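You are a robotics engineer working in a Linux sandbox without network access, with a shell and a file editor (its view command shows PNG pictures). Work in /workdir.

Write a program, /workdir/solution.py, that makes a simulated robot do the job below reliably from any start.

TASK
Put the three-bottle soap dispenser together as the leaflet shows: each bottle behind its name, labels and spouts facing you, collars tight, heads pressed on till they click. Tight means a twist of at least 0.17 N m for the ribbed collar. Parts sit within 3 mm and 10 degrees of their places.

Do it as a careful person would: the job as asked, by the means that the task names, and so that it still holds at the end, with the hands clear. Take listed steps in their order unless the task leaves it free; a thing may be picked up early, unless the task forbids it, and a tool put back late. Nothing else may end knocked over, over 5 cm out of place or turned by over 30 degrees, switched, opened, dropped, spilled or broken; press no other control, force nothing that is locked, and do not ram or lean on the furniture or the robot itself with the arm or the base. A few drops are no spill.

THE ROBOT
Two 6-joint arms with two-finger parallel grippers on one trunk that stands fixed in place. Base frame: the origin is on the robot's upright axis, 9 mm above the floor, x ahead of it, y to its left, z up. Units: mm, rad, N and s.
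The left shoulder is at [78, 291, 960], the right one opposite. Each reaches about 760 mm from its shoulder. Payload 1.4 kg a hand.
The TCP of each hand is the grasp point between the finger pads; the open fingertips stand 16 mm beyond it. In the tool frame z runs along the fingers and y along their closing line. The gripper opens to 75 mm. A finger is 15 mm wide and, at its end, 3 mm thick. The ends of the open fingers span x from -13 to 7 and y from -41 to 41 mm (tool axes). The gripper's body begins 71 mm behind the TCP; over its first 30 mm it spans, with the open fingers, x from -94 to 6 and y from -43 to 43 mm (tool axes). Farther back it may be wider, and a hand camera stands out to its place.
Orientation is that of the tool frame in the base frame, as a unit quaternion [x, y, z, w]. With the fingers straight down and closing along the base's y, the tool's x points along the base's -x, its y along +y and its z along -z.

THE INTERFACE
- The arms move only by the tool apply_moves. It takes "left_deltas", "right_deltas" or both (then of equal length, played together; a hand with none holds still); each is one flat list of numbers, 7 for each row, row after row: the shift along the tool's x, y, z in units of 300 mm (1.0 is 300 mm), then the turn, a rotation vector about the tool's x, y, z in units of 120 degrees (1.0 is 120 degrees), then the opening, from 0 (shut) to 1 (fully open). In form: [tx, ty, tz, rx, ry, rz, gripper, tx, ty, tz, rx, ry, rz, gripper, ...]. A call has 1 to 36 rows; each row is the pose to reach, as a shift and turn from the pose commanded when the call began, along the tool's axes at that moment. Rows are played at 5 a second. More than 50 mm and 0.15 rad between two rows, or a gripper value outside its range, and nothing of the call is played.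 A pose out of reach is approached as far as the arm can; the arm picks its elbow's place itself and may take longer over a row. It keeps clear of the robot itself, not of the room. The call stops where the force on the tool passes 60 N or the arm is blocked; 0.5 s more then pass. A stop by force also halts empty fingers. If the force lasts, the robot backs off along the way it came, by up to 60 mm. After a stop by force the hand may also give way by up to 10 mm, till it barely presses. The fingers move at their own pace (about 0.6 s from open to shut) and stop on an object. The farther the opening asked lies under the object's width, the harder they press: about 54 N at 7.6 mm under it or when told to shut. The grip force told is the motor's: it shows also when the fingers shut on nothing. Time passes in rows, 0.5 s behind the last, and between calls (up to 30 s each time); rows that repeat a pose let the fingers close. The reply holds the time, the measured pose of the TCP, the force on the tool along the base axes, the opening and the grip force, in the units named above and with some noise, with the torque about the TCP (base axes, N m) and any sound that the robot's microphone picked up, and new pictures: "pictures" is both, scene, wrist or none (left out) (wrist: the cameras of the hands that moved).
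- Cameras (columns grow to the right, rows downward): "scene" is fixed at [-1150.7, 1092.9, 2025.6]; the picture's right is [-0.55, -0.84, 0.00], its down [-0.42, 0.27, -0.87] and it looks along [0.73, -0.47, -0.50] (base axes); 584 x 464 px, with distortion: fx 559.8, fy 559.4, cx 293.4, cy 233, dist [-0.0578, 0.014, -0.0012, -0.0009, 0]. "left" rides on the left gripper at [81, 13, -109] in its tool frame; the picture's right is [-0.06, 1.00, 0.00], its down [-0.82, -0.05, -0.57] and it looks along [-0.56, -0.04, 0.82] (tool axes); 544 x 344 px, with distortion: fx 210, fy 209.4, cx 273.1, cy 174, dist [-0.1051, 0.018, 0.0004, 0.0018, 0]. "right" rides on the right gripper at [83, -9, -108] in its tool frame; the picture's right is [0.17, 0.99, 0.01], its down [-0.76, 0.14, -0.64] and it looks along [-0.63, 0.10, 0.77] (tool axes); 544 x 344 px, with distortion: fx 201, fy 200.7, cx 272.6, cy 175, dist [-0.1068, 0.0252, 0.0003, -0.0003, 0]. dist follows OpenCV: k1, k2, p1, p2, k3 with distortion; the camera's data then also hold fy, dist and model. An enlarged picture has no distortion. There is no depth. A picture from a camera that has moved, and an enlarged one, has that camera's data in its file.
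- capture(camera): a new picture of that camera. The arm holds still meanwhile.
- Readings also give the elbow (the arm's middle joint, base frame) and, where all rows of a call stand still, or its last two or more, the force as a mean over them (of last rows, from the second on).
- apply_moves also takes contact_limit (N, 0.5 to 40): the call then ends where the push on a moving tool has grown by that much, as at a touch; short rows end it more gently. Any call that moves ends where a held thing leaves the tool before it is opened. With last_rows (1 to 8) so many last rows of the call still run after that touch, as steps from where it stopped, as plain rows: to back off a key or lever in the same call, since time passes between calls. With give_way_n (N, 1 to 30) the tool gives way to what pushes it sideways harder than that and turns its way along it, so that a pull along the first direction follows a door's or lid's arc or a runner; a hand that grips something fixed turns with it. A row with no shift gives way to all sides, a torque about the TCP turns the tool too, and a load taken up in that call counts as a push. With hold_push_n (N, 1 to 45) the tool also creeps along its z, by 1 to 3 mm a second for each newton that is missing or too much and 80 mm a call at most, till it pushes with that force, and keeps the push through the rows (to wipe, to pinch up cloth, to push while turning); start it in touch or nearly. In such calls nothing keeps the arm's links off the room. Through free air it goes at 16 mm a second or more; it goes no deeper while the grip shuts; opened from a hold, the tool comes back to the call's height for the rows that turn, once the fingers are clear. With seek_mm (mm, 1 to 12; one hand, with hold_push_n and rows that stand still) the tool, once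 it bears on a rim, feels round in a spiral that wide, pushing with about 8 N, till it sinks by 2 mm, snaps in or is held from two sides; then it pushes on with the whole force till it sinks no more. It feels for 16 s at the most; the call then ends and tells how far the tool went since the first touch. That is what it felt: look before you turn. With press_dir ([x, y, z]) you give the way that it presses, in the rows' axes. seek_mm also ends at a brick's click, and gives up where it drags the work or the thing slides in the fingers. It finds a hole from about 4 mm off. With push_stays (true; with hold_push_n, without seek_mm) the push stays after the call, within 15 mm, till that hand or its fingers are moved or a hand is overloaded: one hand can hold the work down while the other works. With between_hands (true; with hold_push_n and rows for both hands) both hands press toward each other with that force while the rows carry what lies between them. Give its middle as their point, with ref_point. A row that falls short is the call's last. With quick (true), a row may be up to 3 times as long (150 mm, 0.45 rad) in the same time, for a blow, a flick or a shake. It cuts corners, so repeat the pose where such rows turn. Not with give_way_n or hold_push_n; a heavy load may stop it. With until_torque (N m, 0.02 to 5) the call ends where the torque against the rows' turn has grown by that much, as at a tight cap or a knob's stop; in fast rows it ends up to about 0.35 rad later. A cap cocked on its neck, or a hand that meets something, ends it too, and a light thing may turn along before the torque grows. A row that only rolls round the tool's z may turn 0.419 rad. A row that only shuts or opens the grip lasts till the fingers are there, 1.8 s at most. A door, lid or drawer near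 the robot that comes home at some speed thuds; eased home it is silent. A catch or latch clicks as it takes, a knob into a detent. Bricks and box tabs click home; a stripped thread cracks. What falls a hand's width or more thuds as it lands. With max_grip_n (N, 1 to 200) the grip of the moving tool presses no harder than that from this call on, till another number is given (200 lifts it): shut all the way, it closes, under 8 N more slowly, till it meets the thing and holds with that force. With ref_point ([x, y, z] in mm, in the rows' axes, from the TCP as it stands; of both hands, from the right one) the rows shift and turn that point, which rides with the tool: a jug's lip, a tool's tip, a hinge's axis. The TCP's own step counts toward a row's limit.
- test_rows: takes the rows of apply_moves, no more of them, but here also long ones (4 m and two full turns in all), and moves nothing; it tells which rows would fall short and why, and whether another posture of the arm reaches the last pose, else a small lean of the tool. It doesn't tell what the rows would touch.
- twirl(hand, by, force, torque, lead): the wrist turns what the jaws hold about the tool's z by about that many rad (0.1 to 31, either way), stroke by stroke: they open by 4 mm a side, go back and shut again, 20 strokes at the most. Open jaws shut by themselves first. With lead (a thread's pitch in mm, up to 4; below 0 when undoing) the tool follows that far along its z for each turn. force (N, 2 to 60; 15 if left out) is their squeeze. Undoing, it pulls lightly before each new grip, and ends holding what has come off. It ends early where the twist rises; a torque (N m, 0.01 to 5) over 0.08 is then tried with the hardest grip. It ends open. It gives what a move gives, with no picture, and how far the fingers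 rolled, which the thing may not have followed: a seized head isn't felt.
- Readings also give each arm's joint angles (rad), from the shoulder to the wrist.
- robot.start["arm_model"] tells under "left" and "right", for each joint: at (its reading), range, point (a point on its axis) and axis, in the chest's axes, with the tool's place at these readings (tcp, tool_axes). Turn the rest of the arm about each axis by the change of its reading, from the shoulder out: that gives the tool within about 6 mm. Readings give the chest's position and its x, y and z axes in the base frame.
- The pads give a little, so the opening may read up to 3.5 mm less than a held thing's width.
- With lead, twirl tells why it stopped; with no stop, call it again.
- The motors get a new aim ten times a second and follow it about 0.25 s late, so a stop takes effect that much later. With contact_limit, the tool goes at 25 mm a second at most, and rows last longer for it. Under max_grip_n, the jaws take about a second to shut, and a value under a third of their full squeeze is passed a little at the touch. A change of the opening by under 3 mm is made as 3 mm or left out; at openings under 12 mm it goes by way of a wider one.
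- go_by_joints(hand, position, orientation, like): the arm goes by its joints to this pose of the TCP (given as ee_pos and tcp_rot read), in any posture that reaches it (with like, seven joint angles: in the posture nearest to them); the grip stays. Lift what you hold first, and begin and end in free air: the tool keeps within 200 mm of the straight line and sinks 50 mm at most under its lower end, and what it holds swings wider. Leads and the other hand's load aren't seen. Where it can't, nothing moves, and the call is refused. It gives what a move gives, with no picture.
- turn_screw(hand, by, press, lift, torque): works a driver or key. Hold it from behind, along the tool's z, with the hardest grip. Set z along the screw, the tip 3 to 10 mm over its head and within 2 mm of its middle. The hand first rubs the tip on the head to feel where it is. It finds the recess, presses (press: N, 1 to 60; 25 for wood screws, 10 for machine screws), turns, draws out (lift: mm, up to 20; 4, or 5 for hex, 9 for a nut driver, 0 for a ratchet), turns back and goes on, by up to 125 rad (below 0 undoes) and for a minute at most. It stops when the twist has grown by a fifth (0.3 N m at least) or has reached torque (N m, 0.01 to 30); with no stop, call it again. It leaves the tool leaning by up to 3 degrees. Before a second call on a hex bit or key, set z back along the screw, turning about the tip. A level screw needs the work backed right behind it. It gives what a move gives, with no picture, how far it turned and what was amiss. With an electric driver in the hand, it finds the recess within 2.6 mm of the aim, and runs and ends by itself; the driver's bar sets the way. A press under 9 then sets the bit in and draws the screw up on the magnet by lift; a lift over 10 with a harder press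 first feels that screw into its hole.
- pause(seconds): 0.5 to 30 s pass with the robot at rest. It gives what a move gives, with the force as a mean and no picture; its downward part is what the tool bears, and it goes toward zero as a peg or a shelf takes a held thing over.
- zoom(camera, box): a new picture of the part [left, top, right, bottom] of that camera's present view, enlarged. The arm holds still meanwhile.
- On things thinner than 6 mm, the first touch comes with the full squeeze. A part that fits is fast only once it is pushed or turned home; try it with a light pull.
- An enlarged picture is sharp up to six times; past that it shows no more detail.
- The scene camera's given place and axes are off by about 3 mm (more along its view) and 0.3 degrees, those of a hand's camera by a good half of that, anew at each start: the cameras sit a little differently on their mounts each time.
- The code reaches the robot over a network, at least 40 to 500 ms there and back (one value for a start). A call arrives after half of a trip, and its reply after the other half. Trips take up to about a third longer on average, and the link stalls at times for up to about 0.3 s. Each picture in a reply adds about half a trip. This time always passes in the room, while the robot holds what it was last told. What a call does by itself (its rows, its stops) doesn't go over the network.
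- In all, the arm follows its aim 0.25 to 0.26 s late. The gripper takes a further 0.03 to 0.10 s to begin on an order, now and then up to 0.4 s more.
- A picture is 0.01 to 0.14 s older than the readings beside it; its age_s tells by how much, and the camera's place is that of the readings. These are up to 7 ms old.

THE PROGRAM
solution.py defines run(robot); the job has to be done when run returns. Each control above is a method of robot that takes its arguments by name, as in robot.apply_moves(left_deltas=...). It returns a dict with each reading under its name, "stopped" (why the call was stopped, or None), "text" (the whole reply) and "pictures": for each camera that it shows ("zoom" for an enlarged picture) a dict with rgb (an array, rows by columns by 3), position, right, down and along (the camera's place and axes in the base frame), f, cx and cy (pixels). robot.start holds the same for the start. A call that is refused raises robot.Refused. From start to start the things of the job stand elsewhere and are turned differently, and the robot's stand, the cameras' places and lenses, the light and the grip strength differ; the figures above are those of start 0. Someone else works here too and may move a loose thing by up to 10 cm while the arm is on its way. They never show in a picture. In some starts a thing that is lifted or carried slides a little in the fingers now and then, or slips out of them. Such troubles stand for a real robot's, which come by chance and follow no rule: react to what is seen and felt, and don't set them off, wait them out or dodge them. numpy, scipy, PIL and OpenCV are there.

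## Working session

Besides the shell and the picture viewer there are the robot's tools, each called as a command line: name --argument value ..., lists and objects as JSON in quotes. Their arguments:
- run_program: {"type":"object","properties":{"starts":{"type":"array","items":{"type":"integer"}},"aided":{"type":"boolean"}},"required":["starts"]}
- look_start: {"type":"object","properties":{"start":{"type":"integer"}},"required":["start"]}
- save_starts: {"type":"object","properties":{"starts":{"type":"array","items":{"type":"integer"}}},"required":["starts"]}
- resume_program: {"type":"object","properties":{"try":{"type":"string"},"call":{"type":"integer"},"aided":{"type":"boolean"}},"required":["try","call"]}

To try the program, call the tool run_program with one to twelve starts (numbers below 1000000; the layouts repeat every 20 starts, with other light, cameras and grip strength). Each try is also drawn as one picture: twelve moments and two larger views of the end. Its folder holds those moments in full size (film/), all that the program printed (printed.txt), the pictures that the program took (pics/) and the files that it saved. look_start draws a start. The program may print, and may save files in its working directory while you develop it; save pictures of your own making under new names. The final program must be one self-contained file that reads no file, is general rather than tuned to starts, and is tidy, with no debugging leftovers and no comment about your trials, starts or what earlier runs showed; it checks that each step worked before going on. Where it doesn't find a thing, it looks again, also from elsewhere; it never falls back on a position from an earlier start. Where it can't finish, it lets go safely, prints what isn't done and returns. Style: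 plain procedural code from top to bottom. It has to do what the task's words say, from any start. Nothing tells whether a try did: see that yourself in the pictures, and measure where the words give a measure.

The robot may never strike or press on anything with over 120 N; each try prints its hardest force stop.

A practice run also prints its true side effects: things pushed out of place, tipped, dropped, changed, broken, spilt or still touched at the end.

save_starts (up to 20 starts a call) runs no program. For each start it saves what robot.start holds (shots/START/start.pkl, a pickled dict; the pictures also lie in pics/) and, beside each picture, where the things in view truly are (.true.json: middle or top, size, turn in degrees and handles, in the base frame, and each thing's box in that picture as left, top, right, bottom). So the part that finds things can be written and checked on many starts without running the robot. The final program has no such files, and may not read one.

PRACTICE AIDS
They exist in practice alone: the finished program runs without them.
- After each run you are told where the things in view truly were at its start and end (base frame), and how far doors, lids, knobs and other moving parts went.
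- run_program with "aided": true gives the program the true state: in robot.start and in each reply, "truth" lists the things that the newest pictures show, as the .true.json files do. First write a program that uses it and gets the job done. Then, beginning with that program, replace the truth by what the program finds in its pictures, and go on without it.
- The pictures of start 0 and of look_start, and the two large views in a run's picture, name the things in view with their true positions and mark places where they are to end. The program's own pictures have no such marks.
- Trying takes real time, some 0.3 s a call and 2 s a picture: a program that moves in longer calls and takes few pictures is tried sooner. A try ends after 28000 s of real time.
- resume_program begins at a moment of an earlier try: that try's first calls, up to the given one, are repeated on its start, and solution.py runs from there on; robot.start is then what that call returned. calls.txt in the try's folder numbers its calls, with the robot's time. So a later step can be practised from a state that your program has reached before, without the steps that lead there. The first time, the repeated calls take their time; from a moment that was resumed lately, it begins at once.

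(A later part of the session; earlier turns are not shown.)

```bash
cd /workdir && cat dev/work.py dev/harness.py
```

```text
# The height at which a part meets the dispenser, those at which it may catch on its way down, and the one at which it rests.
ENTRY = {"bottle": 48.0, "plate": 136.2, "stem": 136.2, "collar": 169.2, "head": 169.2}
LEDGES = {"bottle": [48.0], "plate": [136.2, 130.0], "stem": [62.0], "collar": [144.5], "head": [169.6]}
HOME = {"bottle": 14.4, "plate": 114.4, "stem": 31.2, "collar": 136.3, "head": 158.0}


def at_height(T, z):
    return raised(T, z - T[2, 3])


def watch(hand, point, tools):
    """Puts a hand where it sees a point from the front while the other hand works at these poses."""
    busy = [joints_for(other(hand), raised(tool, rise)) for tool in tools for rise in (0, 130)]

    def penalty(eyes):
        across, back, up = unit(eyes) @ tools[-1][:3, 1], unit(eyes)[:, 1], unit(eyes)[:, 2]
        return np.linalg.norm(eyes, axis=1) / 200 - 1.5 * np.abs(across) + 2 * (up - 0.5) ** 2 + 8 * np.maximum(back + 0.5, 0)

    travel(hand, viewpoint(hand, point, (280, 350, 420, 500, 600, 700), busy, penalty), opening=80)


def take(thing, plan):
    """Finds a part again from above it and from round it, grips it and lifts it."""
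    hand, kind = plan["hand"], thing["kind"]
    planned = thing["T"]
    travel(hand, raised(planned @ plan["tool"], 45), opening=plan["opening"])
    for doubt in (5, 2):
        views = look(hand, extent(kind, thing["T"]))
        find_again(thing, views, doubt)
        check_stock(views[0])
        tool = thing["T"] @ plan["tool"]
        if np.linalg.norm(between(planned, thing["T"]) / ([12] * 3 + [0.25] * 3)) > 1:
            raise Failed(f"the {kind} lies differently")
        miss = between(hand_pose(hand), tool)
        note('  miss', miss * [1, 1, 1, 57, 57, 57], ARMS[hand]["placed"])  #dev
        if np.linalg.norm(miss[:3]) > 1.5:
            above = raised(tool, max(-0.7 * miss[2], 0))
            settle(hand, tool, straight(hand, above) + straight(hand, tool, start=above))
    squeeze(hand, 0)
    width = ARMS[hand]["width"] / scale()
    note('  closed', round(width, 1), STATE["robot"].last[hand + "_finger_force"], p6(inv(hand_pose(hand)) @ tool))  #dev
    if not plan["width"] - 5 < width < plan["width"] + 3:
        raise Failed(f"the {kind} isn't gripped")
    thing.update(hand=hand, grip=inv(hand_pose(hand)) @ thing["T"], width=width)
    ARMS[hand]["doubt"] = 1.0
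    play(hand, straight(hand, raised(hand_pose(hand), LIFT[kind])))


def let_go(thing, T):
    """Leaves a part at this pose and draws the hand away upward."""
    hand = thing.pop("hand")
    thing["T"] = T
    play(hand, [ARMS[hand]["q"]] * 2)
    squeeze(hand, thing["width"] + 14)
    ARMS[hand]["doubt"] = 1.0
    play(hand, straight(hand, raised(hand_pose(hand), 45)))


def set_down(thing, T):
    hand = thing["hand"]
    settle(hand, raised(T, 3) @ inv(thing["grip"]))
    play(hand, straight(hand, raised(T, -2) @ inv(thing["grip"]), 2))
    let_go(thing, at_height(pose(T[:3, :3], where(thing)[:3, 3]), T[2, 3]))


def fetch(thing, goal):
    """Brings a part over its goal, by way of a resting place if need be. Gives the goal as it is to be turned, and the views of it."""
    kind = thing["kind"]
    for _ in range(4):
        plan = plan_move(thing, goal)
        hand, to = plan["hand"], plan["to"]
        note('PLAN', kind, hand, 'cost %.2f lean %.1f' % (plan["cost"], plan["lean"]), plan["last"], p6(thing["T"]), p6(to))  #dev
        if not np.isfinite(plan["cost"]):
            break
        watch(other(hand), to[:3, 3] * [1, 1, 0] + [0, 0, min(ENTRY[kind], 130) if plan["last"] else to[2, 3]], [thing["T"] @ plan["tool"], to @ plan["tool"]])
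        take(thing, plan)
        over = at_height(to, ENTRY[kind] + 15) if plan["last"] else raised(to, 20)
        travel(hand, over @ inv(thing["grip"]))
        views = measure_grip(thing, extent(kind, over, raised(to, -25 if kind == "head" else 0)))
        if plan["last"]:
            return to, views
        set_down(thing, to)
        thing["rests"] = thing.get("rests", 0) + 1
    raise Failed(f"no way is found to move the {kind}")


def feel(thing, goal, radius):
    """Rubs the held part to and fro across its goal under a light push."""
    hand, here = thing["hand"], at_height(goal, where(thing)[2, 3])
    k, heading = np.arange(14), STATE["dice"].uniform(0, 2 * np.pi)
    sway = radius * np.sin(0.9 * k)
    steps = np.c_[sway * np.cos(heading + 0.25 * k), sway * np.sin(heading + 0.25 * k), np.zeros((14, 3)), 0.008 * radius * np.sin(1.4 * k)]
    path = joints_for(hand, np.array([shifted(here, step) @ inv(thing["grip"]) for step in steps]))
    tremor = 2.2 * FRICTION * STATE["dice"].choice([-1, 1], 6) * (-1.0) ** k[:, None]
    play(hand, list(np.vstack([path + tremor, quiver(path[0])[4:]]) + bearing(hand, path[0], here[:3, 3], 2.0)))


def sink(thing, goal, ledge, passed):
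    """Lowers the held part to a height and pushes it lightly past another. Where it catches, it feels about or comes down anew."""
    hand = thing["hand"]
    for attempt in range(10):
        aim = at_height(pose(p=(*STATE["dice"].normal(0, 0.1 * attempt, 2), 0)) @ goal, ledge - 1.5)
        if attempt:
            settle(hand, at_height(aim, max(where(thing)[2, 3], ledge) + 3) @ inv(thing["grip"]))
            note('  hover', between(goal, where(thing)) * [1, 1, 1, 57, 57, 57])  #dev
        path = straight(hand, aim @ inv(thing["grip"]), max(1.5, (where(thing)[2, 3] - ledge) / 12))
        push = bearing(hand, path[-1], aim[:3, 3], 2.5)
        play(hand, path + [path[-1] + push * part for part in (0.3, 0.6, 1)])
        note('  down', ledge, between(at_height(goal, ledge), where(thing)) * [1, 1, 1, 57, 57, 57], ARMS[hand]["force"])  #dev
        if where(thing)[2, 3] > passed:
            feel(thing, aim, 1.5 + attempt % 3)
            note('  felt', ledge, between(at_height(goal, ledge), where(thing)) * [1, 1, 1, 57, 57, 57], ARMS[hand]["force"])  #dev
        if where(thing)[2, 3] <= passed and np.linalg.norm(between(goal, where(thing))[:2]) < 6:
            return
        if attempt % 3 == 1:
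            settle(hand, at_height(goal, max(where(thing)[2, 3], ledge) + 3) @ inv(thing["grip"]))
            measure_grip(thing, extent(thing["kind"], where(thing), goal))
    raise Failed(f"the {thing['kind']} doesn't go home")


def insert(thing, goal):
    kind, hand = thing["kind"], thing["hand"]
    over = at_height(goal, ENTRY[kind] + 3)
    for _ in range(3):
        settle(hand, over @ inv(thing["grip"]))
        note('  hover', between(over, where(thing)) * [1, 1, 1, 57, 57, 57])  #dev
        if np.linalg.norm(between(over, where(thing))[:3]) < 1.5:
            break
    for ledge in LEDGES[kind]:
        if where(thing)[2, 3] > ledge - 3:
            sink(thing, goal, ledge, ledge - 2.5)
    if kind != "head":
        sink(thing, goal, HOME[kind], HOME[kind] + 1.5)


def confirm(thing, hand, goal):
    """Checks with both cameras that a part sits at its goal."""
    points = extent(thing["kind"], goal, raised(goal, 10))
    views = look(hand, points)
    far = look(other(hand), points)
    T, quality = match(thing, views + (far if ARMS[other(hand)]["placed"] else []), goal, 2, free=True)
    miss = between(goal, T)
    note('CONFIRM', thing["kind"], miss * [1, 1, 1, 57, 57, 57], 'quality %.2f' % quality); tell(thing, T)  #dev
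    if quality < 0.35:
        lose(thing)
        raise Failed(f"the {thing['kind']} isn't seen at its place")
    if np.linalg.norm(centre(thing["kind"], T) - centre(thing["kind"], goal)) > 3.5 or np.linalg.norm(miss[3:]) > 0.12:
        thing["T"] = T
        raise Failed(f"the {thing['kind']} doesn't sit right")
    thing["T"] = goal


def stem_axis(seat, views):
    """Where the top of a seat's stem truly stands."""
    stem = next(thing for thing in of_kind("stem") if thing.get("seat") == seat)
    T, quality = match(stem, views, stem["T"], 1.5)
    note('  stem', apply(T, (0, 0, 130)), 'quality %.2f' % quality); tell(stem, T)  #dev
    if quality > 0.35 and np.linalg.norm(apply(T, (0, 0, 130))[:2] - [seat, 0]) < 4:
        stem["T"] = T
    return apply(stem["T"], (0, 0, 130))[:2]


import pickle, time, base64, zlib
np.set_printoptions(precision=2, suppress=True, linewidth=220)
T0 = time.time()
class Logged:
    offline = False
    def __init__(self, robot):
        self.r = robot; self.Refused = robot.Refused; self.start = robot.start; self.n = 0
        self.f = open('log.pkl', 'wb'); self.put('start', {}, robot.start); self.last = robot.start; self.truth = robot.start.get('truth'); self.t = 0
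    def put(self, name, kw, r):
        r = dict(r); r['pictures'] = {c: dict(p, rgb=cv2.imencode('.png', p['rgb'])[1].tobytes()) for c, p in r['pictures'].items()}
        pickle.dump((name, kw, r), self.f); self.f.flush()
    def __getattr__(self, name):
        def f(**kw):
            r = getattr(self.r, name)(**kw); self.n += 1; self.put(name, kw, r); self.last = r
            if r.get('truth'): self.truth = r['truth']
            self.t = r.get('time_s', self.t)
            extra = [l for l in r['text'].split('\n') if not l.startswith(('left', 'right', 'chest', 'time_s', 'stops so far'))]
            if extra and name not in ('zoom', 'capture'): note('TEXT', name, extra)
            return r
        return f
def note(*a):
    r = STATE.get('robot')
    print(f'[{r.n} {r.t:.0f}s {time.process_time():.0f}c {(time.time() - T0) / 60:.1f}m]', *a, file=open('notes.txt', 'a') if not r.offline else None)
def checkpoint(tag):
    r = STATE['robot']; note('CHECKPOINT', tag)
    if not r.offline: pickle.dump(({k: v for k, v in STATE.items() if k not in ('robot',)}, {h: {k: v for k, v in a.items() if k != 'views'} for h, a in ARMS.items()}, THINGS), open(f'cp_{r.n}.pkl', 'wb'))
def restore(robot):
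    s, a, t = pickle.loads(zlib.decompress(base64.b64decode(CHECKPOINT)))
    STATE.update(s, robot=robot); ARMS.update(a); THINGS[:] = t
def p6(T): return np.r_[T[:3, 3], np.degrees(logm(T[:3, :3]))]
def true_parts(tr):
    out = []
    B = [t for t in tr if t['name'] == 'dispenser holder']
    if 'K' not in STATE and B: STATE['K'] = pose(rot(2, np.radians(B[0]['yaw'])), B[0]['centre'][:2] + [B[0]['foot_top_z'][0]])
    K = STATE.get('K', to_base(EYE))
    for t in tr:
        for n, c in (('bottle', (0, 0, 61)), ('plate', (0, 0, 3)), ('collar', (0, 0, 8)), ('head', (0, -10.5, 10.5)), ('stem', (0, 0, 68.75))):
            if t['name'].endswith(n) and t['name'].split()[0] in ('square', 'neck', 'ribbed', 'pump'):
                T = pose(K[:3, :3].T @ rot(2, np.radians(t['yaw'])), apply(inv(K), t['centre']) / scale())
                out.append(dict(kind=n, T=T @ pose(p=-np.array(c)), name=t['name'], tilt=t['tilt'], c=c, at=T[:3, 3]))
    return out
def tell(thing, T=None):
    if not STATE['robot'].truth: return
    T = where(thing) if T is None else T
    c = [t for t in true_parts(STATE['robot'].truth) if t['kind'] == thing['kind']]
    if c:
        t = min(c, key=lambda t: np.linalg.norm(t['at'] - apply(T, t['c'])))
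        note('      true', t['name'][-22:], p6(t['T'])[[0, 1, 2, 5]], 'tilt', t['tilt'], 'ERR', apply(T, t['c']) - t['at'], round(p6(inv(t['T']) @ T)[5], 1) if thing['kind'] in ('bottle', 'head', 'plate') else '')
```

```bash
cd /workdir && cat dev/kin.py dev/cam.py dev/kit.py dev/plan.py dev/move.py
```

```text
import numpy as np
import cv2
from scipy.spatial.transform import Rotation

SIDE = {"left": -1.0, "right": 1.0}
UPPER, FORE, BEND, LINK = 264.0, 252.25, 0.24, 74.0
WRIST = np.array([-44.0, 0.0, -166.3])
LOW = np.array([-2.55, -1.535, 0.24, -1.535, -1.535, -2.059])
HIGH = np.array([2.55, 2.059, 3.054, 1.535, 1.535, 2.059])


def rot(axis, angle):
    c, s = np.cos(angle), np.sin(angle)
    i, j = (axis + 1) % 3, (axis + 2) % 3
    R = np.eye(3)
    R[i, i], R[i, j], R[j, i], R[j, j] = c, -s, s, c
    return R


def expm(v):
    return cv2.Rodrigues(np.asarray(v, float))[0]


def logm(R):
    return Rotation.from_matrix(R).as_rotvec()


def pose(R=None, p=(0, 0, 0)):
    T = np.eye(4)
    if R is not None:
        T[:3, :3] = R
    T[:3, 3] = p
    return T


def inv(T):
    return np.linalg.inv(T)


def apply(T, p):
    return np.asarray(p, float) @ T[:3, :3].T + T[:3, 3]


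def raised(T, height):
    return pose(p=(0, 0, height)) @ T


def between(A, B):
    """The shift and the turn, along the outer axes, that take pose A to pose B."""
    return np.r_[B[:3, 3] - A[:3, 3], logm(B[:3, :3] @ A[:3, :3].T)]


def chain(hand, q):
    """The tool's pose, and a point on each joint's axis and that axis."""
    base = np.array([60.0, -300.0 * SIDE[hand], 960.0])
    R = rot(2, q[0])
    out, side, up = R.T
    shoulder = base + 20.0 * out
    a, b, c = q[1], q[1] + q[2] - BEND, q[1] + q[2] + q[3]
    elbow = shoulder + UPPER * (np.sin(a) * out + np.cos(a) * up)
    pitch = elbow + FORE * (np.sin(b) * out + np.cos(b) * up)
    R4 = R @ rot(1, c)
    wrist = pitch + LINK * R4[:, 2]
    R6 = R4 @ rot(0, q[4]) @ rot(2, q[5])
    points = np.array([base, shoulder, elbow, pitch, wrist, wrist])
    axes = np.array([up, side, side, side, R4[:, 0], R6[:, 2]])
    return pose(R6, wrist - R6 @ WRIST), points, axes


def fk(hand, q):
    return chain(hand, q)[0]


def ik(hand, T):
    """Joint angles for tool poses. Where the arm is too short, its elbow comes out straight."""
    x, y, z = np.moveaxis(T[..., :3, :3] @ WRIST + T[..., :3, 3] - [60.0, -300.0 * SIDE[hand], 960.0], -1, 0)
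    q0 = np.arctan2(y, x)
    ahead, left, up = np.moveaxis(T[..., :3, :3], (-2, -1), (0, 1))
    out, side = np.cos(q0) * ahead + np.sin(q0) * left, np.cos(q0) * left - np.sin(q0) * ahead
    pitch = np.arctan2(out[2], up[2]) % (2 * np.pi)
    r, z = np.hypot(x, y) - 20.0 - LINK * np.sin(pitch), z - LINK * np.cos(pitch)
    elbow = np.arccos(np.clip((r * r + z * z - UPPER ** 2 - FORE ** 2) / (2 * UPPER * FORE), -1, 1))
    q1 = np.arctan2(r, z) - np.arctan2(FORE * np.sin(elbow), UPPER + FORE * np.cos(elbow))
    return np.stack([q0, q1, elbow + BEND, pitch - q1 - elbow - BEND, -np.arcsin(np.clip(side[2], -1, 1)), np.arctan2(side[0], side[1])], -1)


def facing(heading, lean):
    """Tool axes with a level closing line: fingers down, leaning toward the heading."""
    return rot(2, heading) @ rot(1, np.pi - lean)


def read_joints(reply, hand):
    q, s = reply[hand + "_joint angles"], SIDE[hand]
    return np.array([s * q[0], q[1], q[3], q[4], s * (q[5] - np.pi / 2), s * q[6]])


def read_pose(reply, hand):
    return pose(Rotation.from_quat(reply[hand + "_tcp_rot"]).as_matrix(), reply[hand + "_ee_pos"])


def jacobian(hand, q, point=None):
    """Shift of a point that rides with the tool (mm) and the tool's turn, for each joint."""
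    T, points, axes = chain(hand, q)
    point = T[:3, 3] if point is None else point
    return np.vstack([np.cross(axes, point - points).T, axes.T])


def camera_pose(picture):
    R = np.array([picture["right"], picture["down"], picture["along"]], float).T
    u, _, vt = np.linalg.svd(R)
    return pose(u @ vt, picture["position"])


def to_pixels(picture, points):
    """Pixels of points that are given in the camera's axes."""
    z = np.maximum(points[..., 2], 1.0)
    x, y = points[..., 0] / z, points[..., 1] / z
    if picture.get("dist") is not None:
        k1, k2, p1, p2, k3 = picture["dist"]
        r2 = np.minimum(x * x + y * y, 6.0)
        k = 1 + r2 * (k1 + r2 * (k2 + r2 * k3))
        x, y = x * k + 2 * p1 * x * y + p2 * (r2 + 2 * x * x), y * k + p1 * (r2 + 2 * y * y) + 2 * p2 * x * y
    return np.stack([picture["f"] * x + picture["cx"], picture.get("fy", picture["f"]) * y + picture["cy"]], -1)


# The kit in its own units, which are millimetres but for a common scale that is measured at each start.
# The origin lies on the mat under the holder's middle: x to the right, y to the back, z up.
PITCH, POST_X = 68.0, 114.0
SEATS = (-PITCH, 0.0, PITCH)
NECK_Z = 136.2
MAT = [box(-440, 440, -164.6, 164.6, -8, 0, edges="outline")]
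HOLDER = ([box(-124.2, 124.2, -42, 42, 0, 14.1), box(-97.2, 97.2, -29.3, -25.95, 14.1, 47.7), box(-97.2, 97.2, 25.95, 29.3, 14.1, 47.7)]
          + [box(a, b, -25.95, 25.95, 14.1, 47.7) for a, b in ((-97.2, -93.95), (-42.05, -25.95), (25.95, 42.05), (93.95, 97.2))]
          + [rod(3.9, 14.1, 129.7, x) for x in (-POST_X, POST_X)]
          + [box(x - 29, x + 29, -29.95, -29.85, 23, 39, edges="outline") for x in SEATS])
RACK = [box(225.4, 375, 90.1, 129.9, 104.2, 110.1), box(225.4, 232.7, 90.1, 129.9, 0, 104.2), box(367.7, 375, 90.1, 129.9, 0, 104.2)]
SHAPES = {
    "bottle": [box(-25, 25, -25, 25, -0.35, 100.5, (5.8, 5.8, 2.1)), rod(11.5, 100, 122), hole(7.2, 122)],
    "plate": [box(-125, 125, -20, 20, 0, 6)] + [hole(12.85, 6, x) for x in SEATS] + [hole(4.45, 6, x) for x in (-POST_X, POST_X)],
    "stem": [rod(2.5, 0, 66, edges="outline"), rod(6.5, 74, 105.2, edges="outline"), rod(10.95, 105.2, 107.2),
             rod(6.8, 107.2, 127.2, rounding=0.8), rod(3.95, 127.2, 138, rounding=0.8)],
    "collar": [rod(16.55, 0, 16.2, rounding=0.8), hole(7.3, 16.2)],
    "head": [rod(12.9, 15, 21, rounding=1.7), rod(10.9, 0, 15), box(-3.95, 3.95, -33.9, -8, 14.1, 20, 1.7)],
}


# The point of the finger pads that meets a part, and what else there is to keep clear of.
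PAD = np.array([-1.0, 0.0, 8.5])
TABLE = [box(-2000, 2000, -2000, 2000, -500, 0), box(-500, 500, 200, 500, 0, 290), box(-900, -490, -100, 500, 0, 80)]
TRUNK = [box(-300, 140, -410, 410, 810, 910), box(-300, 70, -110, 110, 0, 1700)]
JOINT_MARGIN = np.array([0.1, 0.1, 0.3, 0.05, 0.15, 0.08])
LEANS = np.arange(-0.5, 1.65, 0.1)

# Ways to take each kind of part: the point held, the heading, the width there, the opening before, and whether
# the part can be mounted so. Each is repeated round the part's axis so many times. LIFT frees a part from its seat.
HOLDS = {
    "bottle": (36, [((0, 0, 113), 0, 23, 46, True)]),
    "plate": (2, [((x, 0, 5), 0, 40, 58, True) for x in (-34, 34)] + [((x, 0, z), np.pi / 2, 46, 63, False) for x in (-34, 34) for z in (7, 10.5)]),
    "stem": (36, [((0, 0, 119), 0, 13.4, 36, True)]),
    "collar": (36, [((0, 0, 11.5), 0, 34, 50, True)]),
    "head": (36, [((0, 0, 16), 0, 26, 44, True)]),
}
LIFT = {"bottle": 60, "plate": 45, "stem": 125, "collar": 60, "head": 45}
BEST_LEAN = {"bottle": 0.2, "plate": 0.3, "stem": 0.5, "collar": 0.35, "head": 0.25}
REGRIP_COST = 1.5


def hand_balls(hand, width):
    """Balls (x, y, z, radius) that cover the hand, in the tool's frame and the kit's units."""
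    blade = [(14, 1.6, (4, -5)), (7, 2.2, (3.5, -3, -10.5)), (-1, 2.9, (3, -6, -16)), (-10, 3.6, (2, -10, -22)),
             (-22, 6, (0, -14, -29)), (-37, 9, (-3, -20, -42)), (-55, 13, (-7, -34, -62))]
    balls = [(x, side * (width / 2 + r), z, r) for z, r, xs in blade for x in xs for side in (-1, 1)]
    balls += [(x, y, -88, 18) for x in (-10, -44, -78) for y in (-32, 0, 32)]
    balls += [(-44, 0, -125, 38), (-44, 0, -170, 42), (20, 0, -135, 18), (55, 0, -135, 18), (*apply(ARMS[hand]["mount"], (0, 0, -22)), 24)]
    return np.array(balls) / scale()


def part_balls(kind, T):
    """Small balls on a grid through a part."""
    grids = [np.meshgrid(*[np.linspace(a, b, int((b - a) / 16) + 2) for a, b in zip(shape["low"] + 2, shape["high"] - 2)])
             for shape in SHAPES[kind] if shape["kind"] != "hole"]
    points = apply(T, np.vstack([np.stack(grid, -1).reshape(-1, 3) for grid in grids]))
    return np.c_[points, np.full(len(points), 2.0)]


def obstacles(skip=None):
    trunk = [dict(shape, low=shape["low"] / scale(), high=shape["high"] / scale()) for shape in TRUNK]
    return [(TABLE, EYE), (trunk, to_kit(EYE))] + standing(skip)[1:]


def gaps(tools, balls, things):
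    """For each tool pose and each ball, the room left to the nearest of the things."""
    points = balls[:, :3] @ np.swapaxes(tools[..., :3, :3], -1, -2) + tools[..., None, :3, 3]
    least = np.full(points.shape[:-1], np.inf)
    for shapes, T in things:
        local = apply(inv(T), points)
        for shape in shapes:
            if shape["kind"] != "hole":
                offset, half = np.abs(local - (shape["low"] + shape["high"]) / 2), (shape["high"] - shape["low"]) / 2
                x, y, z = np.moveaxis(np.maximum(offset - half, 0), -1, 0)
                flat = np.hypot(x, y) if shape["kind"] == "box" else np.maximum(np.hypot(offset[..., 0], offset[..., 1]) - half[1], 0)
                least = np.minimum(least, np.hypot(flat, z))
    return least - balls[:, 3]


def strain(hand, tools):
    """How awkward tool poses are for an arm: infinite where it can't take them."""
    q = joints_for(hand, tools)
    room = np.minimum(q - LOW, HIGH - q) - JOINT_MARGIN
    cost = ([0, 0.5, 3, 1, 1, 1] * np.exp(-np.maximum(room, 0) / [0.2, 0.2, 0.3, 0.15, 0.3, 0.2])).sum(-1)
    return np.where((room > 0).all(-1), cost + 0.3 * q[..., 4] ** 2 + 0.15 * q[..., 5] ** 2, np.inf)


def crowding(hand, tools, opening, things):
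    """What it costs that the hand comes near things: infinite where it would touch."""
    balls = hand_balls(hand, opening * scale())
    room = (gaps(tools, balls, things) - np.clip((10 - balls[:, 2]) / 12, 0.3, 4)) / np.clip(-balls[:, 2] / 10, 2, 8)
    return np.where(room.min(-1) > 0, 2 * np.exp(-np.maximum(room.min(-1), 0)), np.inf)


def holds(kind):
    """All ways to hold a part: the tool's poses in its frame, by turn and by way, and for each way its data."""
    count, ways = HOLDS[kind]
    ways = [{"tool": pose(facing(heading, lean), point) @ pose(p=-PAD / scale()), "lean": lean, "width": width, "opening": opening, "mounts": mounts}
            for point, heading, width, opening, mounts in ways for lean in LEANS]
    turns = np.array([pose(rot(2, 2 * np.pi * k / count)) for k in range(count)])
    return turns[:, None] @ np.array([way["tool"] for way in ways]), ways


def hold_costs(hand, thing, T):
    """The cost of each way to hold a part at this pose, and to come to it from above."""
    tools, ways = holds(thing["kind"])
    tools = T @ tools
    costs = np.maximum(strain(hand, tools), 0.5 * strain(hand, raised(tools, LIFT[thing["kind"]])))
    for opening in {way["opening"] for way in ways}:
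        chosen = np.isfinite(costs) & [way["opening"] == opening for way in ways]
        costs[chosen] += np.max([crowding(hand, raised(tools[chosen], rise), opening, obstacles(thing)) for rise in (0, 20, 45)], 0)
    return costs + [(way["lean"] - BEST_LEAN[thing["kind"]]) ** 2 for way in ways]


def by_turn(first, second):
    """Costs of taking a part at one pose and leaving it at another, for each turn about its axis on the way."""
    return np.array([first + np.roll(second, -k, 0) for k in range(len(first))])


def resting_places(thing):
    """Where a part can be put down to be taken anew."""
    if thing["kind"] == "plate":
        return [pose(p=(x, 0, NECK_Z)) for x in (-PITCH / 2, PITCH / 2)]
    if thing["kind"] == "stem":
        return []
    places = np.array([pose(p=(x, y, 0)) for x in range(-300, 301, 60) for y in (-115, -40)])
    return list(places[gaps(places, np.array([[0, 0, 10, 50.0]]), standing(thing)[1:])[:, 0] > 0])


def plan_move(thing, goal):
    """The next move that brings a part to its goal, or to a resting place from which it gets there better."""
    kind = thing["kind"]
    tools, ways = holds(kind)
    count = len(tools)
    own = np.array([crowding("left", tools[:, k], way["width"] + 6, [(SHAPES[kind], EYE)]) for k, way in enumerate(ways)]).T
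    own = np.where(np.isfinite(own) | [not way["mounts"] and way["lean"] < 0.85 for way in ways], 0, np.inf)
    fits = np.where((np.arange(count) == 0) | (kind not in ("bottle", "head")), 0, np.inf)
    take = {hand: hold_costs(hand, thing, thing["T"]) + own for hand in ARMS}
    give = {hand: 2 * hold_costs(hand, thing, goal) + own + [0 if way["mounts"] else np.inf for way in ways] for hand in ARMS}
    plans = [(by_turn(take[hand], give[hand]) + fits[:, None, None], hand, goal) for hand in ARMS]
    if min(plan[0].min() for plan in plans) > REGRIP_COST:
        for place in resting_places(thing):
            rest = {hand: hold_costs(hand, thing, place) for hand in ARMS}
            onward = np.min([by_turn(give[hand], rest[hand]).min((1, 2)) for hand in ARMS], 0)
            onward = by_turn(fits, onward).min(1) + REGRIP_COST * (1 + thing.get("rests", 0))
            plans += [(by_turn(take[hand], rest[hand]) + onward[:, None, None], hand, place) for hand in ARMS]
    costs, hand, place = min(plans, key=lambda plan: plan[0].min())
    turn, heading, way = np.unravel_index(costs.argmin(), costs.shape)
    return dict(ways[way], cost=costs.min(), hand=hand, tool=tools[heading, way], last=place is goal, to=place @ pose(rot(2, 2 * np.pi * turn / count)))


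# How far each joint trails its command through friction, and how stiff it is (N mm per rad).
FRICTION = np.array([0.003, 0.014, 0.010, 0.010, 0.007, 0.008])
STIFFNESS = np.array([80e3, 75e3, 80e3, 10e3, 10e3, 10e3])


class Failed(Exception):
    """A step that has not worked."""


def call(name, **arguments):
    reply = getattr(STATE["robot"], name)(**arguments)
    if "left_ee_pos" in reply:
        take_readings(reply)
    STATE["clicks"] += any(sound in reply["text"].partition("heard")[2] for sound in ("snap", "click"))
    return reply


def divide(hand, path, pace):
    """Cuts a path of joint angles into rows."""
    rows = []
    for a, b in zip(path, path[1:]):
        rates = np.array([jacobian(hand, q) @ (b - a) for q in np.linspace(a, b, 3)])
        count = np.ceil(max(np.linalg.norm(rates[:, :3], axis=1).max() / pace, np.linalg.norm(rates[:, 3:], axis=1).max() / 0.135, 1))
        rows += list(np.linspace(a, b, int(count) + 1)[1:])
    return rows


def play(hand, path, opening=None, pace=45.0, **options):
    """Commands the arm through a path of joint angles and gives the last reply."""
    arm = ARMS[hand]
    if opening is not None:
        arm["opening"] = min(opening * scale() / 75, 1.0)
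    rows = divide(hand, [arm["aim"], *path], pace)
    for begin in range(0, len(rows), 36):
        deltas, origin = [], inv(fk(hand, arm["aim"]))
        for q in rows[begin:begin + 36]:
            step = between(EYE, origin @ fk(hand, q))
            deltas += [*step[:3] / 300, *step[3:] / np.radians(120), arm["opening"]]
        reply = call("apply_moves", **{hand + "_deltas": [float(value) for value in deltas]}, **options)
        if reply["stopped"]:
            arm.update(aim=arm["q"], doubt=1.0)
            raise Failed(reply["stopped"])
        arm["aim"] = q
    return reply


def straight(hand, T, pace=10.0, start=None):
    """Joint angles along a straight way to a pose, each a little ahead so as to make up for friction."""
    start = hand_pose(hand) if start is None else start
    way = between(start, T)
    count = int(max(np.linalg.norm(way[:3]) / pace, np.linalg.norm(way[3:]) / 0.1)) + 1
    path = joints_for(hand, np.array([shifted(start, way * k / count) for k in range(count + 1)]))
    return list(np.clip(path[1:], LOW + 0.02, HIGH - 0.02) + FRICTION * np.tanh(np.diff(path, axis=0) / 0.0005))


def quiver(q):
    """A fading tremor about some joint angles, after which friction leaves the joints right at them."""
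    return [q + FRICTION * [1, 1, -1, 1, 1, 1] * size * (-1) ** k for k, size in enumerate(np.linspace(3, 1, 8))] + [q]


def settle(hand, T, path=None, **options):
    """Brings the tool to rest at a pose in free air, and learns how far its command is off."""
    arm, q = ARMS[hand], joints_for(hand, T)
    play(hand, (straight(hand, T) if path is None else path) + quiver(q), **options)
    arm["aim"] = q + arm["doubt"] * (arm["q"] - q)
    arm["doubt"] = max(arm["doubt"] / (1 + arm["doubt"]), 0.25)


def arm_shapes(hand, q, radius):
    T, points, _ = chain(hand, q)
    ends = [*points[1:5], T[:3, 3]]
    return [([rod(radius, -radius / 2, np.linalg.norm(b - a) / scale() + radius / 2)], to_kit(pose(Rotation.align_vectors(b - a, [0, 0, 1])[0].as_matrix(), a)))
            for a, b in zip(ends, ends[1:])]


def other(hand):
    return "left" if hand == "right" else "right"


def travel(hand, T, **options):
    """Takes the tool to a pose: straight up as far as needed, across, and straight down."""
    arm = ARMS[hand]
    balls = np.vstack([hand_balls(hand, arm["width"])] + [part_balls(thing["kind"], thing["grip"]) for thing in THINGS if thing.get("hand") == hand])
    things = obstacles() + arm_shapes(other(hand), ARMS[other(hand)]["q"], 70)
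    ways = []
    for height in range(0, 381, 30):
        ends = [raised(end, max(height - end[2, 3], 0)) for end in (hand_pose(hand), T)]
        across = list(np.clip(joints_for(hand, np.array(ends)), LOW + 0.02, HIGH - 0.02))
        room = gaps(np.array([hand_pose(hand, q) for q in across[:1] + divide(hand, across, 15)]), balls, things).min()
        ways.append((room, ends, across))
        if room > 22:
            break
    _, ends, across = max(ways, key=lambda way: way[0])
    if _ < 22: note('  TIGHT WAY', hand, _, ends[0][:3, 3], ends[1][:3, 3])  #dev
    arm["doubt"] = max(arm["doubt"], 0.7)
    settle(hand, T, straight(hand, ends[0], 30) + across + straight(hand, T, 25, ends[1]), **options)


def viewpoint(hand, point, distances, busy=(), penalty=lambda eyes: 0):
    """A free pose from which the hand's camera sees a point, clear of the other arm at the given joint angles."""
    eye, sight = ARMS[hand]["mount"][:3, 3] / scale(), np.array([-np.sin(0.3), 0, np.cos(0.3)])
    tools = np.array([pose(facing(heading, lean), point) @ pose(p=-eye - distance * sight)
                      for heading in np.radians(np.arange(0, 360, 7.5)) for lean in np.arange(-0.3, 1.0, 0.1) for distance in distances])
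    costs = strain(hand, tools) + penalty(tools[:, :3, :3] @ eye + tools[:, :3, 3] - point)
    things = obstacles() + [link for q in (ARMS[other(hand)]["q"], *busy) for link in arm_shapes(other(hand), q, 110)]
    able = np.isfinite(costs)
    costs[able] += np.maximum(40 - gaps(tools[able], hand_balls(hand, 75), things).min(-1), 0)
    return tools[costs.argmin()]


def park(hand):
    q = np.array([-0.7 * SIDE[hand], 0, 1.7, 1.3, 0, 0])
    if np.abs(ARMS[hand]["q"] - q).max() > 0.1:
        travel(hand, hand_pose(hand, q))


def bearing(hand, q, point, push, twist=0.0):
    """How much farther to command the joints so that the tool pushes down at a point (N) and twists clockwise (N m)."""
    J = jacobian(hand, q + joint_error(hand, q), to_base(pose(p=point))[:3, 3])
    return -(push * J[2] + 1000 * twist * J[5]) / STIFFNESS


def squeeze(hand, opening, force=200):
    """Opens or shuts the fingers while the arm rests."""
    return play(hand, [ARMS[hand]["aim"]] * 3, opening, max_grip_n=force)
```

```bash
cd /workdir && cat dev/see.py dev/stock.py
```

```text
# For each kind of part: points inside it, its usual colours against the mat's (see tint) with their spreads,
# the step in which it is searched for, and the turn after which it looks the same.
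CORE = {
    "bottle": [(x, y, z) for x in (-18, 18) for y in (-18, 18) for z in range(8, 100, 12)],
    "plate": [(x, y, 5) for x in range(-100, 101, 20) for y in (-16, 16)],
    "stem": [(0, 0, z) for z in range(75, 136, 3)],
    "collar": [(12 * np.cos(a), 12 * np.sin(a), 16) for a in np.arange(12) * np.pi / 6],
    "head": [(7 * np.cos(a), 7 * np.sin(a), z) for a in np.arange(6) * np.pi / 3 for z in (4, 16)],
}
TINTS = {
    "bottle": [((-0.2, -0.1, -0.22), (0.4, 0.07, 0.1)), ((0.4, 0.13, -0.05), (0.3, 0.06, 0.08)), ((-0.4, 0.45, -0.45), (0.4, 0.1, 0.22))],
    "plate": [((0.35, -0.12, 0.2), (0.25, 0.07, 0.06))],
    "stem": [((0.2, 0.14, -0.05), (0.45, 0.07, 0.09))],
    "collar": [((0.55, 0.08, 0.05), (0.25, 0.05, 0.05))],
    "head": [((-0.6, 0.12, 0), (0.4, 0.06, 0.07))],
}
SEARCH_STEP = {"bottle": 5.0, "plate": 6.0, "stem": 3.0, "collar": 3.0, "head": 3.5}
TURN_ALIKE = {"bottle": np.pi / 2, "plate": np.pi, "stem": 0.0, "collar": 0.0, "head": 2 * np.pi}


def zoom(camera, view, pixels):
    """An enlarged picture of the part of a view that holds these pixels."""
    size = np.array(view["rgb"].shape[1::-1], float)
    pixels = np.clip(pixels, 0, size)
    half = size * np.clip((np.ptp(pixels, axis=0) / size).max() + 0.06, 1 / 6, 0.7) / 2
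    middle = np.clip((pixels.min(0) + pixels.max(0)) / 2, half, size - half)
    return call("zoom", camera=camera, box=[int(value) for value in (*(middle - half), *(middle + half))])["pictures"]["zoom"]


def enlarge(view, points):
    return make_view(zoom(view["camera"], view, project(view, points)), view["camera"], view["T"])


def look(hand, *places):
    """A wide view from a hand and an enlarged one of each set of points, with the camera's pose measured."""
    arm = ARMS[hand]
    views = [make_view(call("capture", camera=hand)["pictures"][hand], hand, hand_pose(hand, mount=arm["mount"]))]
    views += [enlarge(views[0], points) for points in places]
    arm["placed"] = locate_hand(hand, views)
    return views


def where(thing):
    return hand_pose(thing["hand"]) @ thing["grip"] if thing.get("hand") else thing["T"]


def of_kind(kind):
    return [thing for thing in THINGS if thing["kind"] == kind]


def centre(kind, T):
    return apply(T, np.mean(CORE[kind], 0))


def extent(kind, *poses):
    return np.vstack([part_balls(kind, T)[:, :3] for T in poses])


def part_jobs(thing, views, poses):
    others = standing(thing) + in_hands(thing)
    return [{"view": view, "shapes": SHAPES[thing["kind"]], "others": others, "slack": 0.15, "poses": lambda x, view=view: (view["T"], poses(x))}
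            for view in views]


def nudged(T, frame, x):
    """A pose shifted and turned along the axes of a frame."""
    return frame @ shifted(EYE, x) @ inv(frame) @ T


def colour(view, points, others):
    """The logarithm of the usual colour at those of the points that are in sight, or None."""
    seen = in_sight(view, points, others)
    return np.log(np.median(sample(view["rgb"], project(view, points[seen])), 0) + 5.0) if seen.sum() > 3 else None


def tint(view, thing, T):
    """A part's colour against the mat's: brightness, red over green, and blue over green."""
    mat = colour(view, np.array([(x, y, 0.0) for x in range(-420, 421, 20) for y in range(-150, 151, 20)]), standing())
    own = colour(view, apply(T, CORE[thing["kind"]]), standing(thing))
    if mat is None or own is None:
        return None
    red, green, blue = own - mat
    return np.array([green, red - green, blue - green])


def strangeness(view, thing, T):
    """How far a part's colour is from any that its kind has, in standard deviations."""
    seen = tint(view, thing, T)
    return 2.0 if seen is None else min(np.linalg.norm((seen - mean) / sigma) for mean, sigma in TINTS[thing["kind"]])


def edge_maps(view, reach):
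    """For eight directions, how much each pixel is near an edge that faces that way and no other."""
    dx, dy = (cv2.Sobel(view["tone"], -1, k, 1 - k) / 8 for k in (1, 0))
    slopes = np.array([np.linalg.norm(np.cos(a) * dx + np.sin(a) * dy, axis=2) for a in np.arange(8, dtype=np.float32) * np.pi / 8])
    slopes = np.maximum(slopes - 1.5 * np.roll(slopes, 4, 0), 0) ** 2
    size = 2 * max(int(round(reach)), 1) + 1
    maps = np.array([cv2.blur(cv2.dilate(slope / (slope + 6.0), np.ones((size, size), np.uint8)), (3, 3)) for slope in slopes])
    return maps - 0.5 * np.roll(maps, 4, 0)


def search(view, thing, rest, middle, reach):
    """The poses at which a view shows most of a part's edges. It lies as in rest, but shifted and turned."""
    kind, others, step = thing["kind"], standing(thing) + in_hands(thing), SEARCH_STEP[thing["kind"]]
    radius = np.linalg.norm(extent(kind, rest)[:, :2], axis=1).max()
    period = TURN_ALIKE[kind] if abs(rest[2, 2]) > 0.99 else 2 * np.pi
    yaws = spread(0, period, 2.2 * step / radius)
    offsets = np.array([(x, y, 0) for x in spread(-45, 45, step) for y in spread(-45, 45, step)])
    maps = edge_maps(view, 0.5 * step * view["f"] / np.linalg.norm(view["T"][:3, 3] - [*middle, 0]))
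    limit = np.array(view["mask"].shape[::-1]) - 1
    peaks = []
    for x in spread(middle[0] - reach[0], middle[0] + reach[0], 80):
        for y in spread(middle[1] - reach[1], middle[1] + reach[1], 80):
            places = offsets + [x, y, 0]
            places = places[in_sight(view, places + centre(kind, rest) * [0, 0, 1], others if kind != "stem" else ())]
            for yaw in yaws if len(places) else ():
                T = pose(rot(2, yaw), (x, y, 0)) @ rest
                eye = apply(inv(T), view["T"][:3, 3])
                edges = [np.concatenate(column) for column in zip(*[shape_edges(shape, eye, 2.5 * step) for shape in SHAPES[kind]])]
                edges = [column[~hidden([(SHAPES[kind], EYE)], eye, edges[0])] for column in edges]
                across = edge_pixels(view, inv(view["T"]) @ T, edges)[1]
                facings = np.round(np.arctan2(across[:, 1], across[:, 0]) * 8 / np.pi).astype(int) % 8
                pixels = project(view, places[:, None] + apply(T, edges[0]) - [x, y, 0]).round().astype(int)
                column, row = np.moveaxis(np.clip(pixels, 0, limit), -1, 0)
                scores = np.where((pixels >= 0).all(-1) & (pixels <= limit).all(-1) & (view["mask"][row, column] == 0), maps[facings, row, column], 0.2).mean(1)
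                peaks += [(scores[k], pose(rot(2, yaw), places[k]) @ rest) for k in strongest(scores, places, 25, 3)]
    if not peaks:
        return []
    scores, poses = map(np.array, zip(*peaks))
    return [poses[k] for k in strongest(scores, poses[:, :3, 3], 2.5 * step, 12) if scores[k] > 0.2]


def strongest(scores, places, apart, count):
    """The numbers of the best scores whose places lie so far apart."""
    chosen = []
    while len(chosen) < count and scores.max() > -np.inf:
        chosen.append(scores.argmax())
        scores = np.where(np.linalg.norm(places - places[chosen[-1]], axis=1) < apart, -np.inf, scores)
    return chosen


def fit_part(jobs, sigma, x=None):
    """Like fit, but on the wide views first, as they reach farther."""
    wide = [job for job in jobs if job["view"].get("dist") is not None]
    camera, T = wide[0]["poses"](np.zeros(len(sigma)))
    pixels = max(sigma[:3]) * wide[0]["view"]["f"] / np.linalg.norm(camera[:3, 3] - T[:3, 3])
    result = fit(wide, sigma, [reach for reach in (16, 8, 4) if reach < 2.5 * pixels] + [3, 2], x)
    return result if len(wide) == len(jobs) else fit(jobs, sigma, [8, 4, 2], result[0])


def match(thing, views, T, doubt, free=False):
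    """Fits a part near a pose to the views, with its height and tilt if free. Gives its pose and how well it fits, from 0 to 1."""
    kind, upright = thing["kind"], abs(T[2, 2]) > 0.9
    sway = 0.04 if free or (kind == "stem" and upright) else 0.002
    sigma = [doubt, doubt, 4 if free else 0.7, sway, sway, 1e-4 if upright and not TURN_ALIKE[kind] else doubt / 25]
    frame = pose(p=centre(kind, T))
    x, _, found = fit_part(part_jobs(thing, views, lambda x: nudged(T, frame, x)), sigma)
    T = nudged(T, frame, x)
    return T, found[:, 0].sum() / (found[:, 1].sum() + 6.0) - 0.08 * max(strangeness(views[0], thing, T) - 2, 0)


def shown(view, thing, T):
    """How much of a part at this pose a view would show."""
    return in_sight(view, apply(T, CORE[thing["kind"]]), standing(thing) + in_hands(thing)).mean()


def lettering(view, T):
    """Whether a bottle at this pose shows a row of letters where its name should be: 3 if so, -1 if not, 0 if not in sight."""
    grid = apply(T, [[(x, -25, z) for x in range(-10, 11)] for z in np.arange(64, 80.1, 0.5)])
    pixels = project(view, grid)
    detail = np.linalg.svd([(pixels[0, -1] - pixels[0, 0]) / 20, (pixels[-1, 0] - pixels[0, 0]) / 16])[1].min()
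    slant = unit(grid[0, 0] - view["T"][:3, 3]) @ T[:3, 1]
    if detail < 0.45 or slant < 0.25 or not in_sight(view, grid[::4, ::4].reshape(-1, 3), standing() + in_hands()).all():
        return 0
    grey = cv2.GaussianBlur(np.log(sample(view["rgb"], pixels).mean(2) + 8), (0, 0), 1)
    above, below = grey[7:-7] - grey[14:], grey[7:-7] - grey[:-14]
    return 3 if max(np.median(np.minimum(sign * above, sign * below), 1).max() for sign in (-1, 1)) > 0.07 else -1


def read_labels(views):
    """Gathers what the views tell of each bottle's four faces, and turns its frame so that the label is in front."""
    turns = [pose(rot(2, k * np.pi / 2)) for k in range(4)]
    for thing in of_kind("bottle"):
        signs = thing.get("signs", 0) + np.array([sum(lettering(view, where(thing) @ turn) for view in views) for turn in turns])
        thing["signs"] = np.roll(signs, -signs.argmax())
        thing.update({key: thing[key] @ turns[signs.argmax()] for key in ("T", "grip") if key in thing})


def pad_frame(thing):
    """A frame between the pads that hold a part: y along the closing line and x level."""
    tool = hand_pose(thing["hand"])
    y = tool[:3, 1]
    x = unit(np.cross(y, [0, 0, 1]))
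    return pose(np.array([x, y, np.cross(x, y)]).T, apply(tool, PAD / scale()))


def measure_grip(thing, points):
    """Measures with both cameras how a part sits in the hand and where the hand is. Gives the views."""
    hand = thing["hand"]
    own, far = look(hand, points), look(other(hand), points)
    far = far if ARMS[other(hand)]["placed"] else []
    camera, L, gain = camera_doubt(hand)
    T, frame = where(thing), pad_frame(thing)
    for view in own:
        view["T"] = camera
    jobs = part_jobs(thing, own, lambda x: nudged(T, frame, x))
    jobs += part_jobs(thing, far, lambda x: shifted(camera, L @ x[6:]) @ inv(camera) @ nudged(T, frame, x))
    sigma, fits = np.array([2.5, 1, 2.5, 0.02, 0.06, 0.05] + [1] * 6), []
    for slide, swing in ((0, 0), (-6, 0), (-3, 0.15), (-3, -0.15), (-12, 0)):
        fits.append(fit_part(jobs, sigma, np.r_[0, 0, slide, 0, swing, np.zeros(7)]))
        if share(fits[-1][2][:2]) > 0.65:
            break
    x, information, found = max(fits, key=lambda entry: share(entry[2]))
    note('  grip', x[:6] * [1, 1, 1, 57, 57, 57], 'cam', x[6:], found.tolist(), len(fits), ARMS[hand]["placed"])  #dev
    if share(found[:2]) < 0.35:
        raise Failed(f"the {thing['kind']} isn't seen in the hand")
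    STATE["theta"] += gain @ x[6:]
    STATE["spread"] -= gain @ (np.eye(6) - inv(information + np.diag(sigma ** -2))[6:, 6:]) @ gain.T
    thing["grip"] = thing["grip"] @ inv(T) @ nudged(T, frame, x)
    for view in own:
        view["T"] = hand_pose(hand, mount=ARMS[hand]["mount"])
    tell(thing)  #dev
    return own + far


# The parts in the leaflet's order, and the ways in which each may be found lying.
COUNTS = {"bottle": 3, "plate": 1, "stem": 3, "collar": 3, "head": 3}
RESTS = {
    "bottle": [EYE],
    "plate": [pose(p=(0, 0, 12))],
    "stem": [pose(p=(0, 0, 5))] + [pose(rot(2, a) @ rot(0, 0.1), (0, 0, 109)) @ pose(p=(0, 0, -105)) for a in np.arange(6) * np.pi / 3],
    "collar": [EYE],
    "head": [EYE],
}


def begin():
    """Calibrates the hands' cameras and finds the kit."""
    pictures = STATE["robot"].start["pictures"]
    for hand, arm in ARMS.items():
        view = make_view(pictures[hand])
        tips = to_pixels(view, apply(inv(camera_pose(view)) @ arm["read"], [(-5, -40, 0), (-5, 40, 0)]))
        calibrate_mount(hand, [pictures[hand]] + [zoom(hand, view, tip + [(-70, -45), (70, 45)]) for tip in tips])
    if find_kit(make_view(pictures["scene"]), camera_pose(pictures["scene"]), (4, 0.006)):
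        return
    for swing in (0.0, 0.6):
        for hand, arm in ARMS.items():
            play(hand, [np.array([-swing * SIDE[hand], 0, 1.4, 1.3, 0, 0])])
            scene, picture = (call("capture", camera=camera)["pictures"][camera] for camera in ("scene", hand))
            if find_kit(make_view(scene), camera_pose(scene), (4, 0.006)) or find_kit(make_view(picture, hand), true_pose(hand) @ arm["mount"], (8, 0.07)):
                return
    raise Failed("the kit isn't found")


def inspect(point, penalty):
    """A wide view of a point from the nearer hand, from a direction for which the penalty is low. None if the view can't be placed."""
    hand = "left" if to_base(pose(p=point))[1, 3] > 60 * np.sign(point[0]) else "right"
    if np.linalg.norm((hand_pose(other(hand))[:3, 3] - point)[:2]) < 330:
        park(other(hand))
    travel(hand, viewpoint(hand, point, (300, 350, 400), penalty=penalty), opening=80)
    view = look(hand)[0]
    note('inspect', hand, point, view["T"][:3, 3], ARMS[hand]["placed"])  #dev
    return view if ARMS[hand]["placed"] else None


def missing():
    return [kind for kind, count in COUNTS.items() if len(of_kind(kind)) < count]


def lose(thing):
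    STATE["lost"] = where(thing)[:2, 3]
    THINGS[:] = [known for known in THINGS if known is not thing]
    note('LOST', thing["kind"], STATE["lost"])  #dev


def discover(view, kind, rests, middle):
    """Adds the parts of a kind that a view shows round a place and that an enlarged picture bears out."""
    probe = {"kind": kind}
    guesses = [match(probe, [view], T, 4) for rest in rests for T in search(view, probe, rest, middle, (200, 200))]
    for T, quality in sorted(guesses, key=lambda guess: -guess[1])[:8]:
        room = gaps(T, np.c_[CORE[kind], np.zeros(len(CORE[kind]))], [entry for entry in standing()[1:] if entry[0] is not RACK or kind != "stem"])
        if kind in missing() and quality > 0.35 and room.min() > 0 and shown(view, probe, T) > (0.35 if kind == "stem" else 0.7):
            views = [view, enlarge(view, extent(kind, T))]
            T, close = match(probe, views, T, 2)
            note('  candidate', kind, p6(T), 'quality %.2f %.2f' % (quality, close), tint(views[0], probe, T))  #dev
            if close > 0.5:
                THINGS.append({"kind": kind, "T": T, "tint": tint(view, probe, T)})
                read_labels(views[1:])
                tell(THINGS[-1])  #dev


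def take_stock(kind=None):
    """Looks over the mat from one place after another till no part is missing, or none of this kind."""
    spots = [(-280, 0), (290, -70), (290, 150), (-280, 130), (-280, -110), (380, 60), (200, 60), (0, -100), (0, 100), (-420, 0), (420, -150)]
    lost = STATE.pop("lost", None)
    if lost is not None:
        spots = [lost, lost + [60, -60], lost + [-60, 40]] + sorted(spots, key=lambda spot: np.linalg.norm(spot - lost))
    for number, spot in enumerate(spots):
        if not missing() or (number > 3 and kind and kind not in missing()):
            return
        view = inspect(np.array([*spot, 40.0]), lambda eyes: -3 * unit(eyes)[:, 2])
        for wanted in missing() if view else ():
            discover(view, wanted, RESTS[wanted][:1 if lost is None and number < 4 else None], spot)


def check_stock(view):
    """Forgets the loose parts that a view doesn't show where they were."""
    for thing in [thing for thing in THINGS if "seat" not in thing and not thing.get("hand")]:
        T = thing["T"]
        if np.linalg.norm(view["T"][:3, 3] - T[:3, 3]) < 400 and shown(view, thing, T) > 0.9 and match(thing, [view], T, 3)[1] < 0.4:
            if match(thing, [view, enlarge(view, extent(thing["kind"], T))], T, 3)[1] < 0.4:
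                lose(thing)
                raise Failed(f"a {thing['kind']} has been moved")


def find_label(thing):
    """Looks at a bottle from other sides till it is clear which face bears the label."""
    for attempt in range(5):
        unseen = np.flatnonzero(thing["signs"] == thing["signs"][0])
        if len(unseen) == 1:
            return
        normals = np.array([thing["T"][:3, :3] @ rot(2, k * np.pi / 2 + 0.3 * attempt * (-1) ** attempt) @ [0, -1, 0] for k in unseen])
        view = inspect(apply(thing["T"], (0, 0, 70)), lambda eyes: -8 * np.clip(unit(eyes) @ normals.T, 0, 0.5).sum(1) - 2 * unit(eyes)[:, 2])
        if view:
            views = [view, enlarge(view, extent("bottle", thing["T"]))]
            find_again(thing, views, 4)
            read_labels(views)
            note('  signs', thing["signs"]); tell(thing)  #dev


def find_again(thing, views, doubt):
    T, quality = match(thing, views, thing["T"], doubt)
    note('  again', thing["kind"], between(thing["T"], T) * [1, 1, 1, 57, 57, 57], 'quality %.2f' % quality)  #dev
    if quality < 0.42:
        lose(thing)
        raise Failed(f"the {thing['kind']} isn't where it was")
    thing["T"] = T


def read_tags():
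    """How red each seat's name tag is. A tag has the colour of the bottle that bears its name."""
    tags = [np.array([(x + dx, -30, z) for dx in range(-25, 26, 2) for z in range(26, 37, 2)], float) for x in SEATS]
    for x in (0, -80, 80):
        view = inspect(np.array([x, -30.0, 30]), lambda eyes: 6 * np.maximum(unit(eyes)[:, 1], -0.6))
        if view:
            close = enlarge(view, np.vstack(tags))
            colours = [colour(close, points, standing()) for points in tags]
            if all(seen is not None for seen in colours):
                redness = np.array([red - green for red, green, _ in colours])
                note('tags', redness, np.array(colours)[:, 1], [thing["tint"] for thing in of_kind("bottle")])  #dev
                if np.diff(np.sort(redness)).min() > 0.08:
                    return redness
    raise Failed("the name tags can't be told apart")
```

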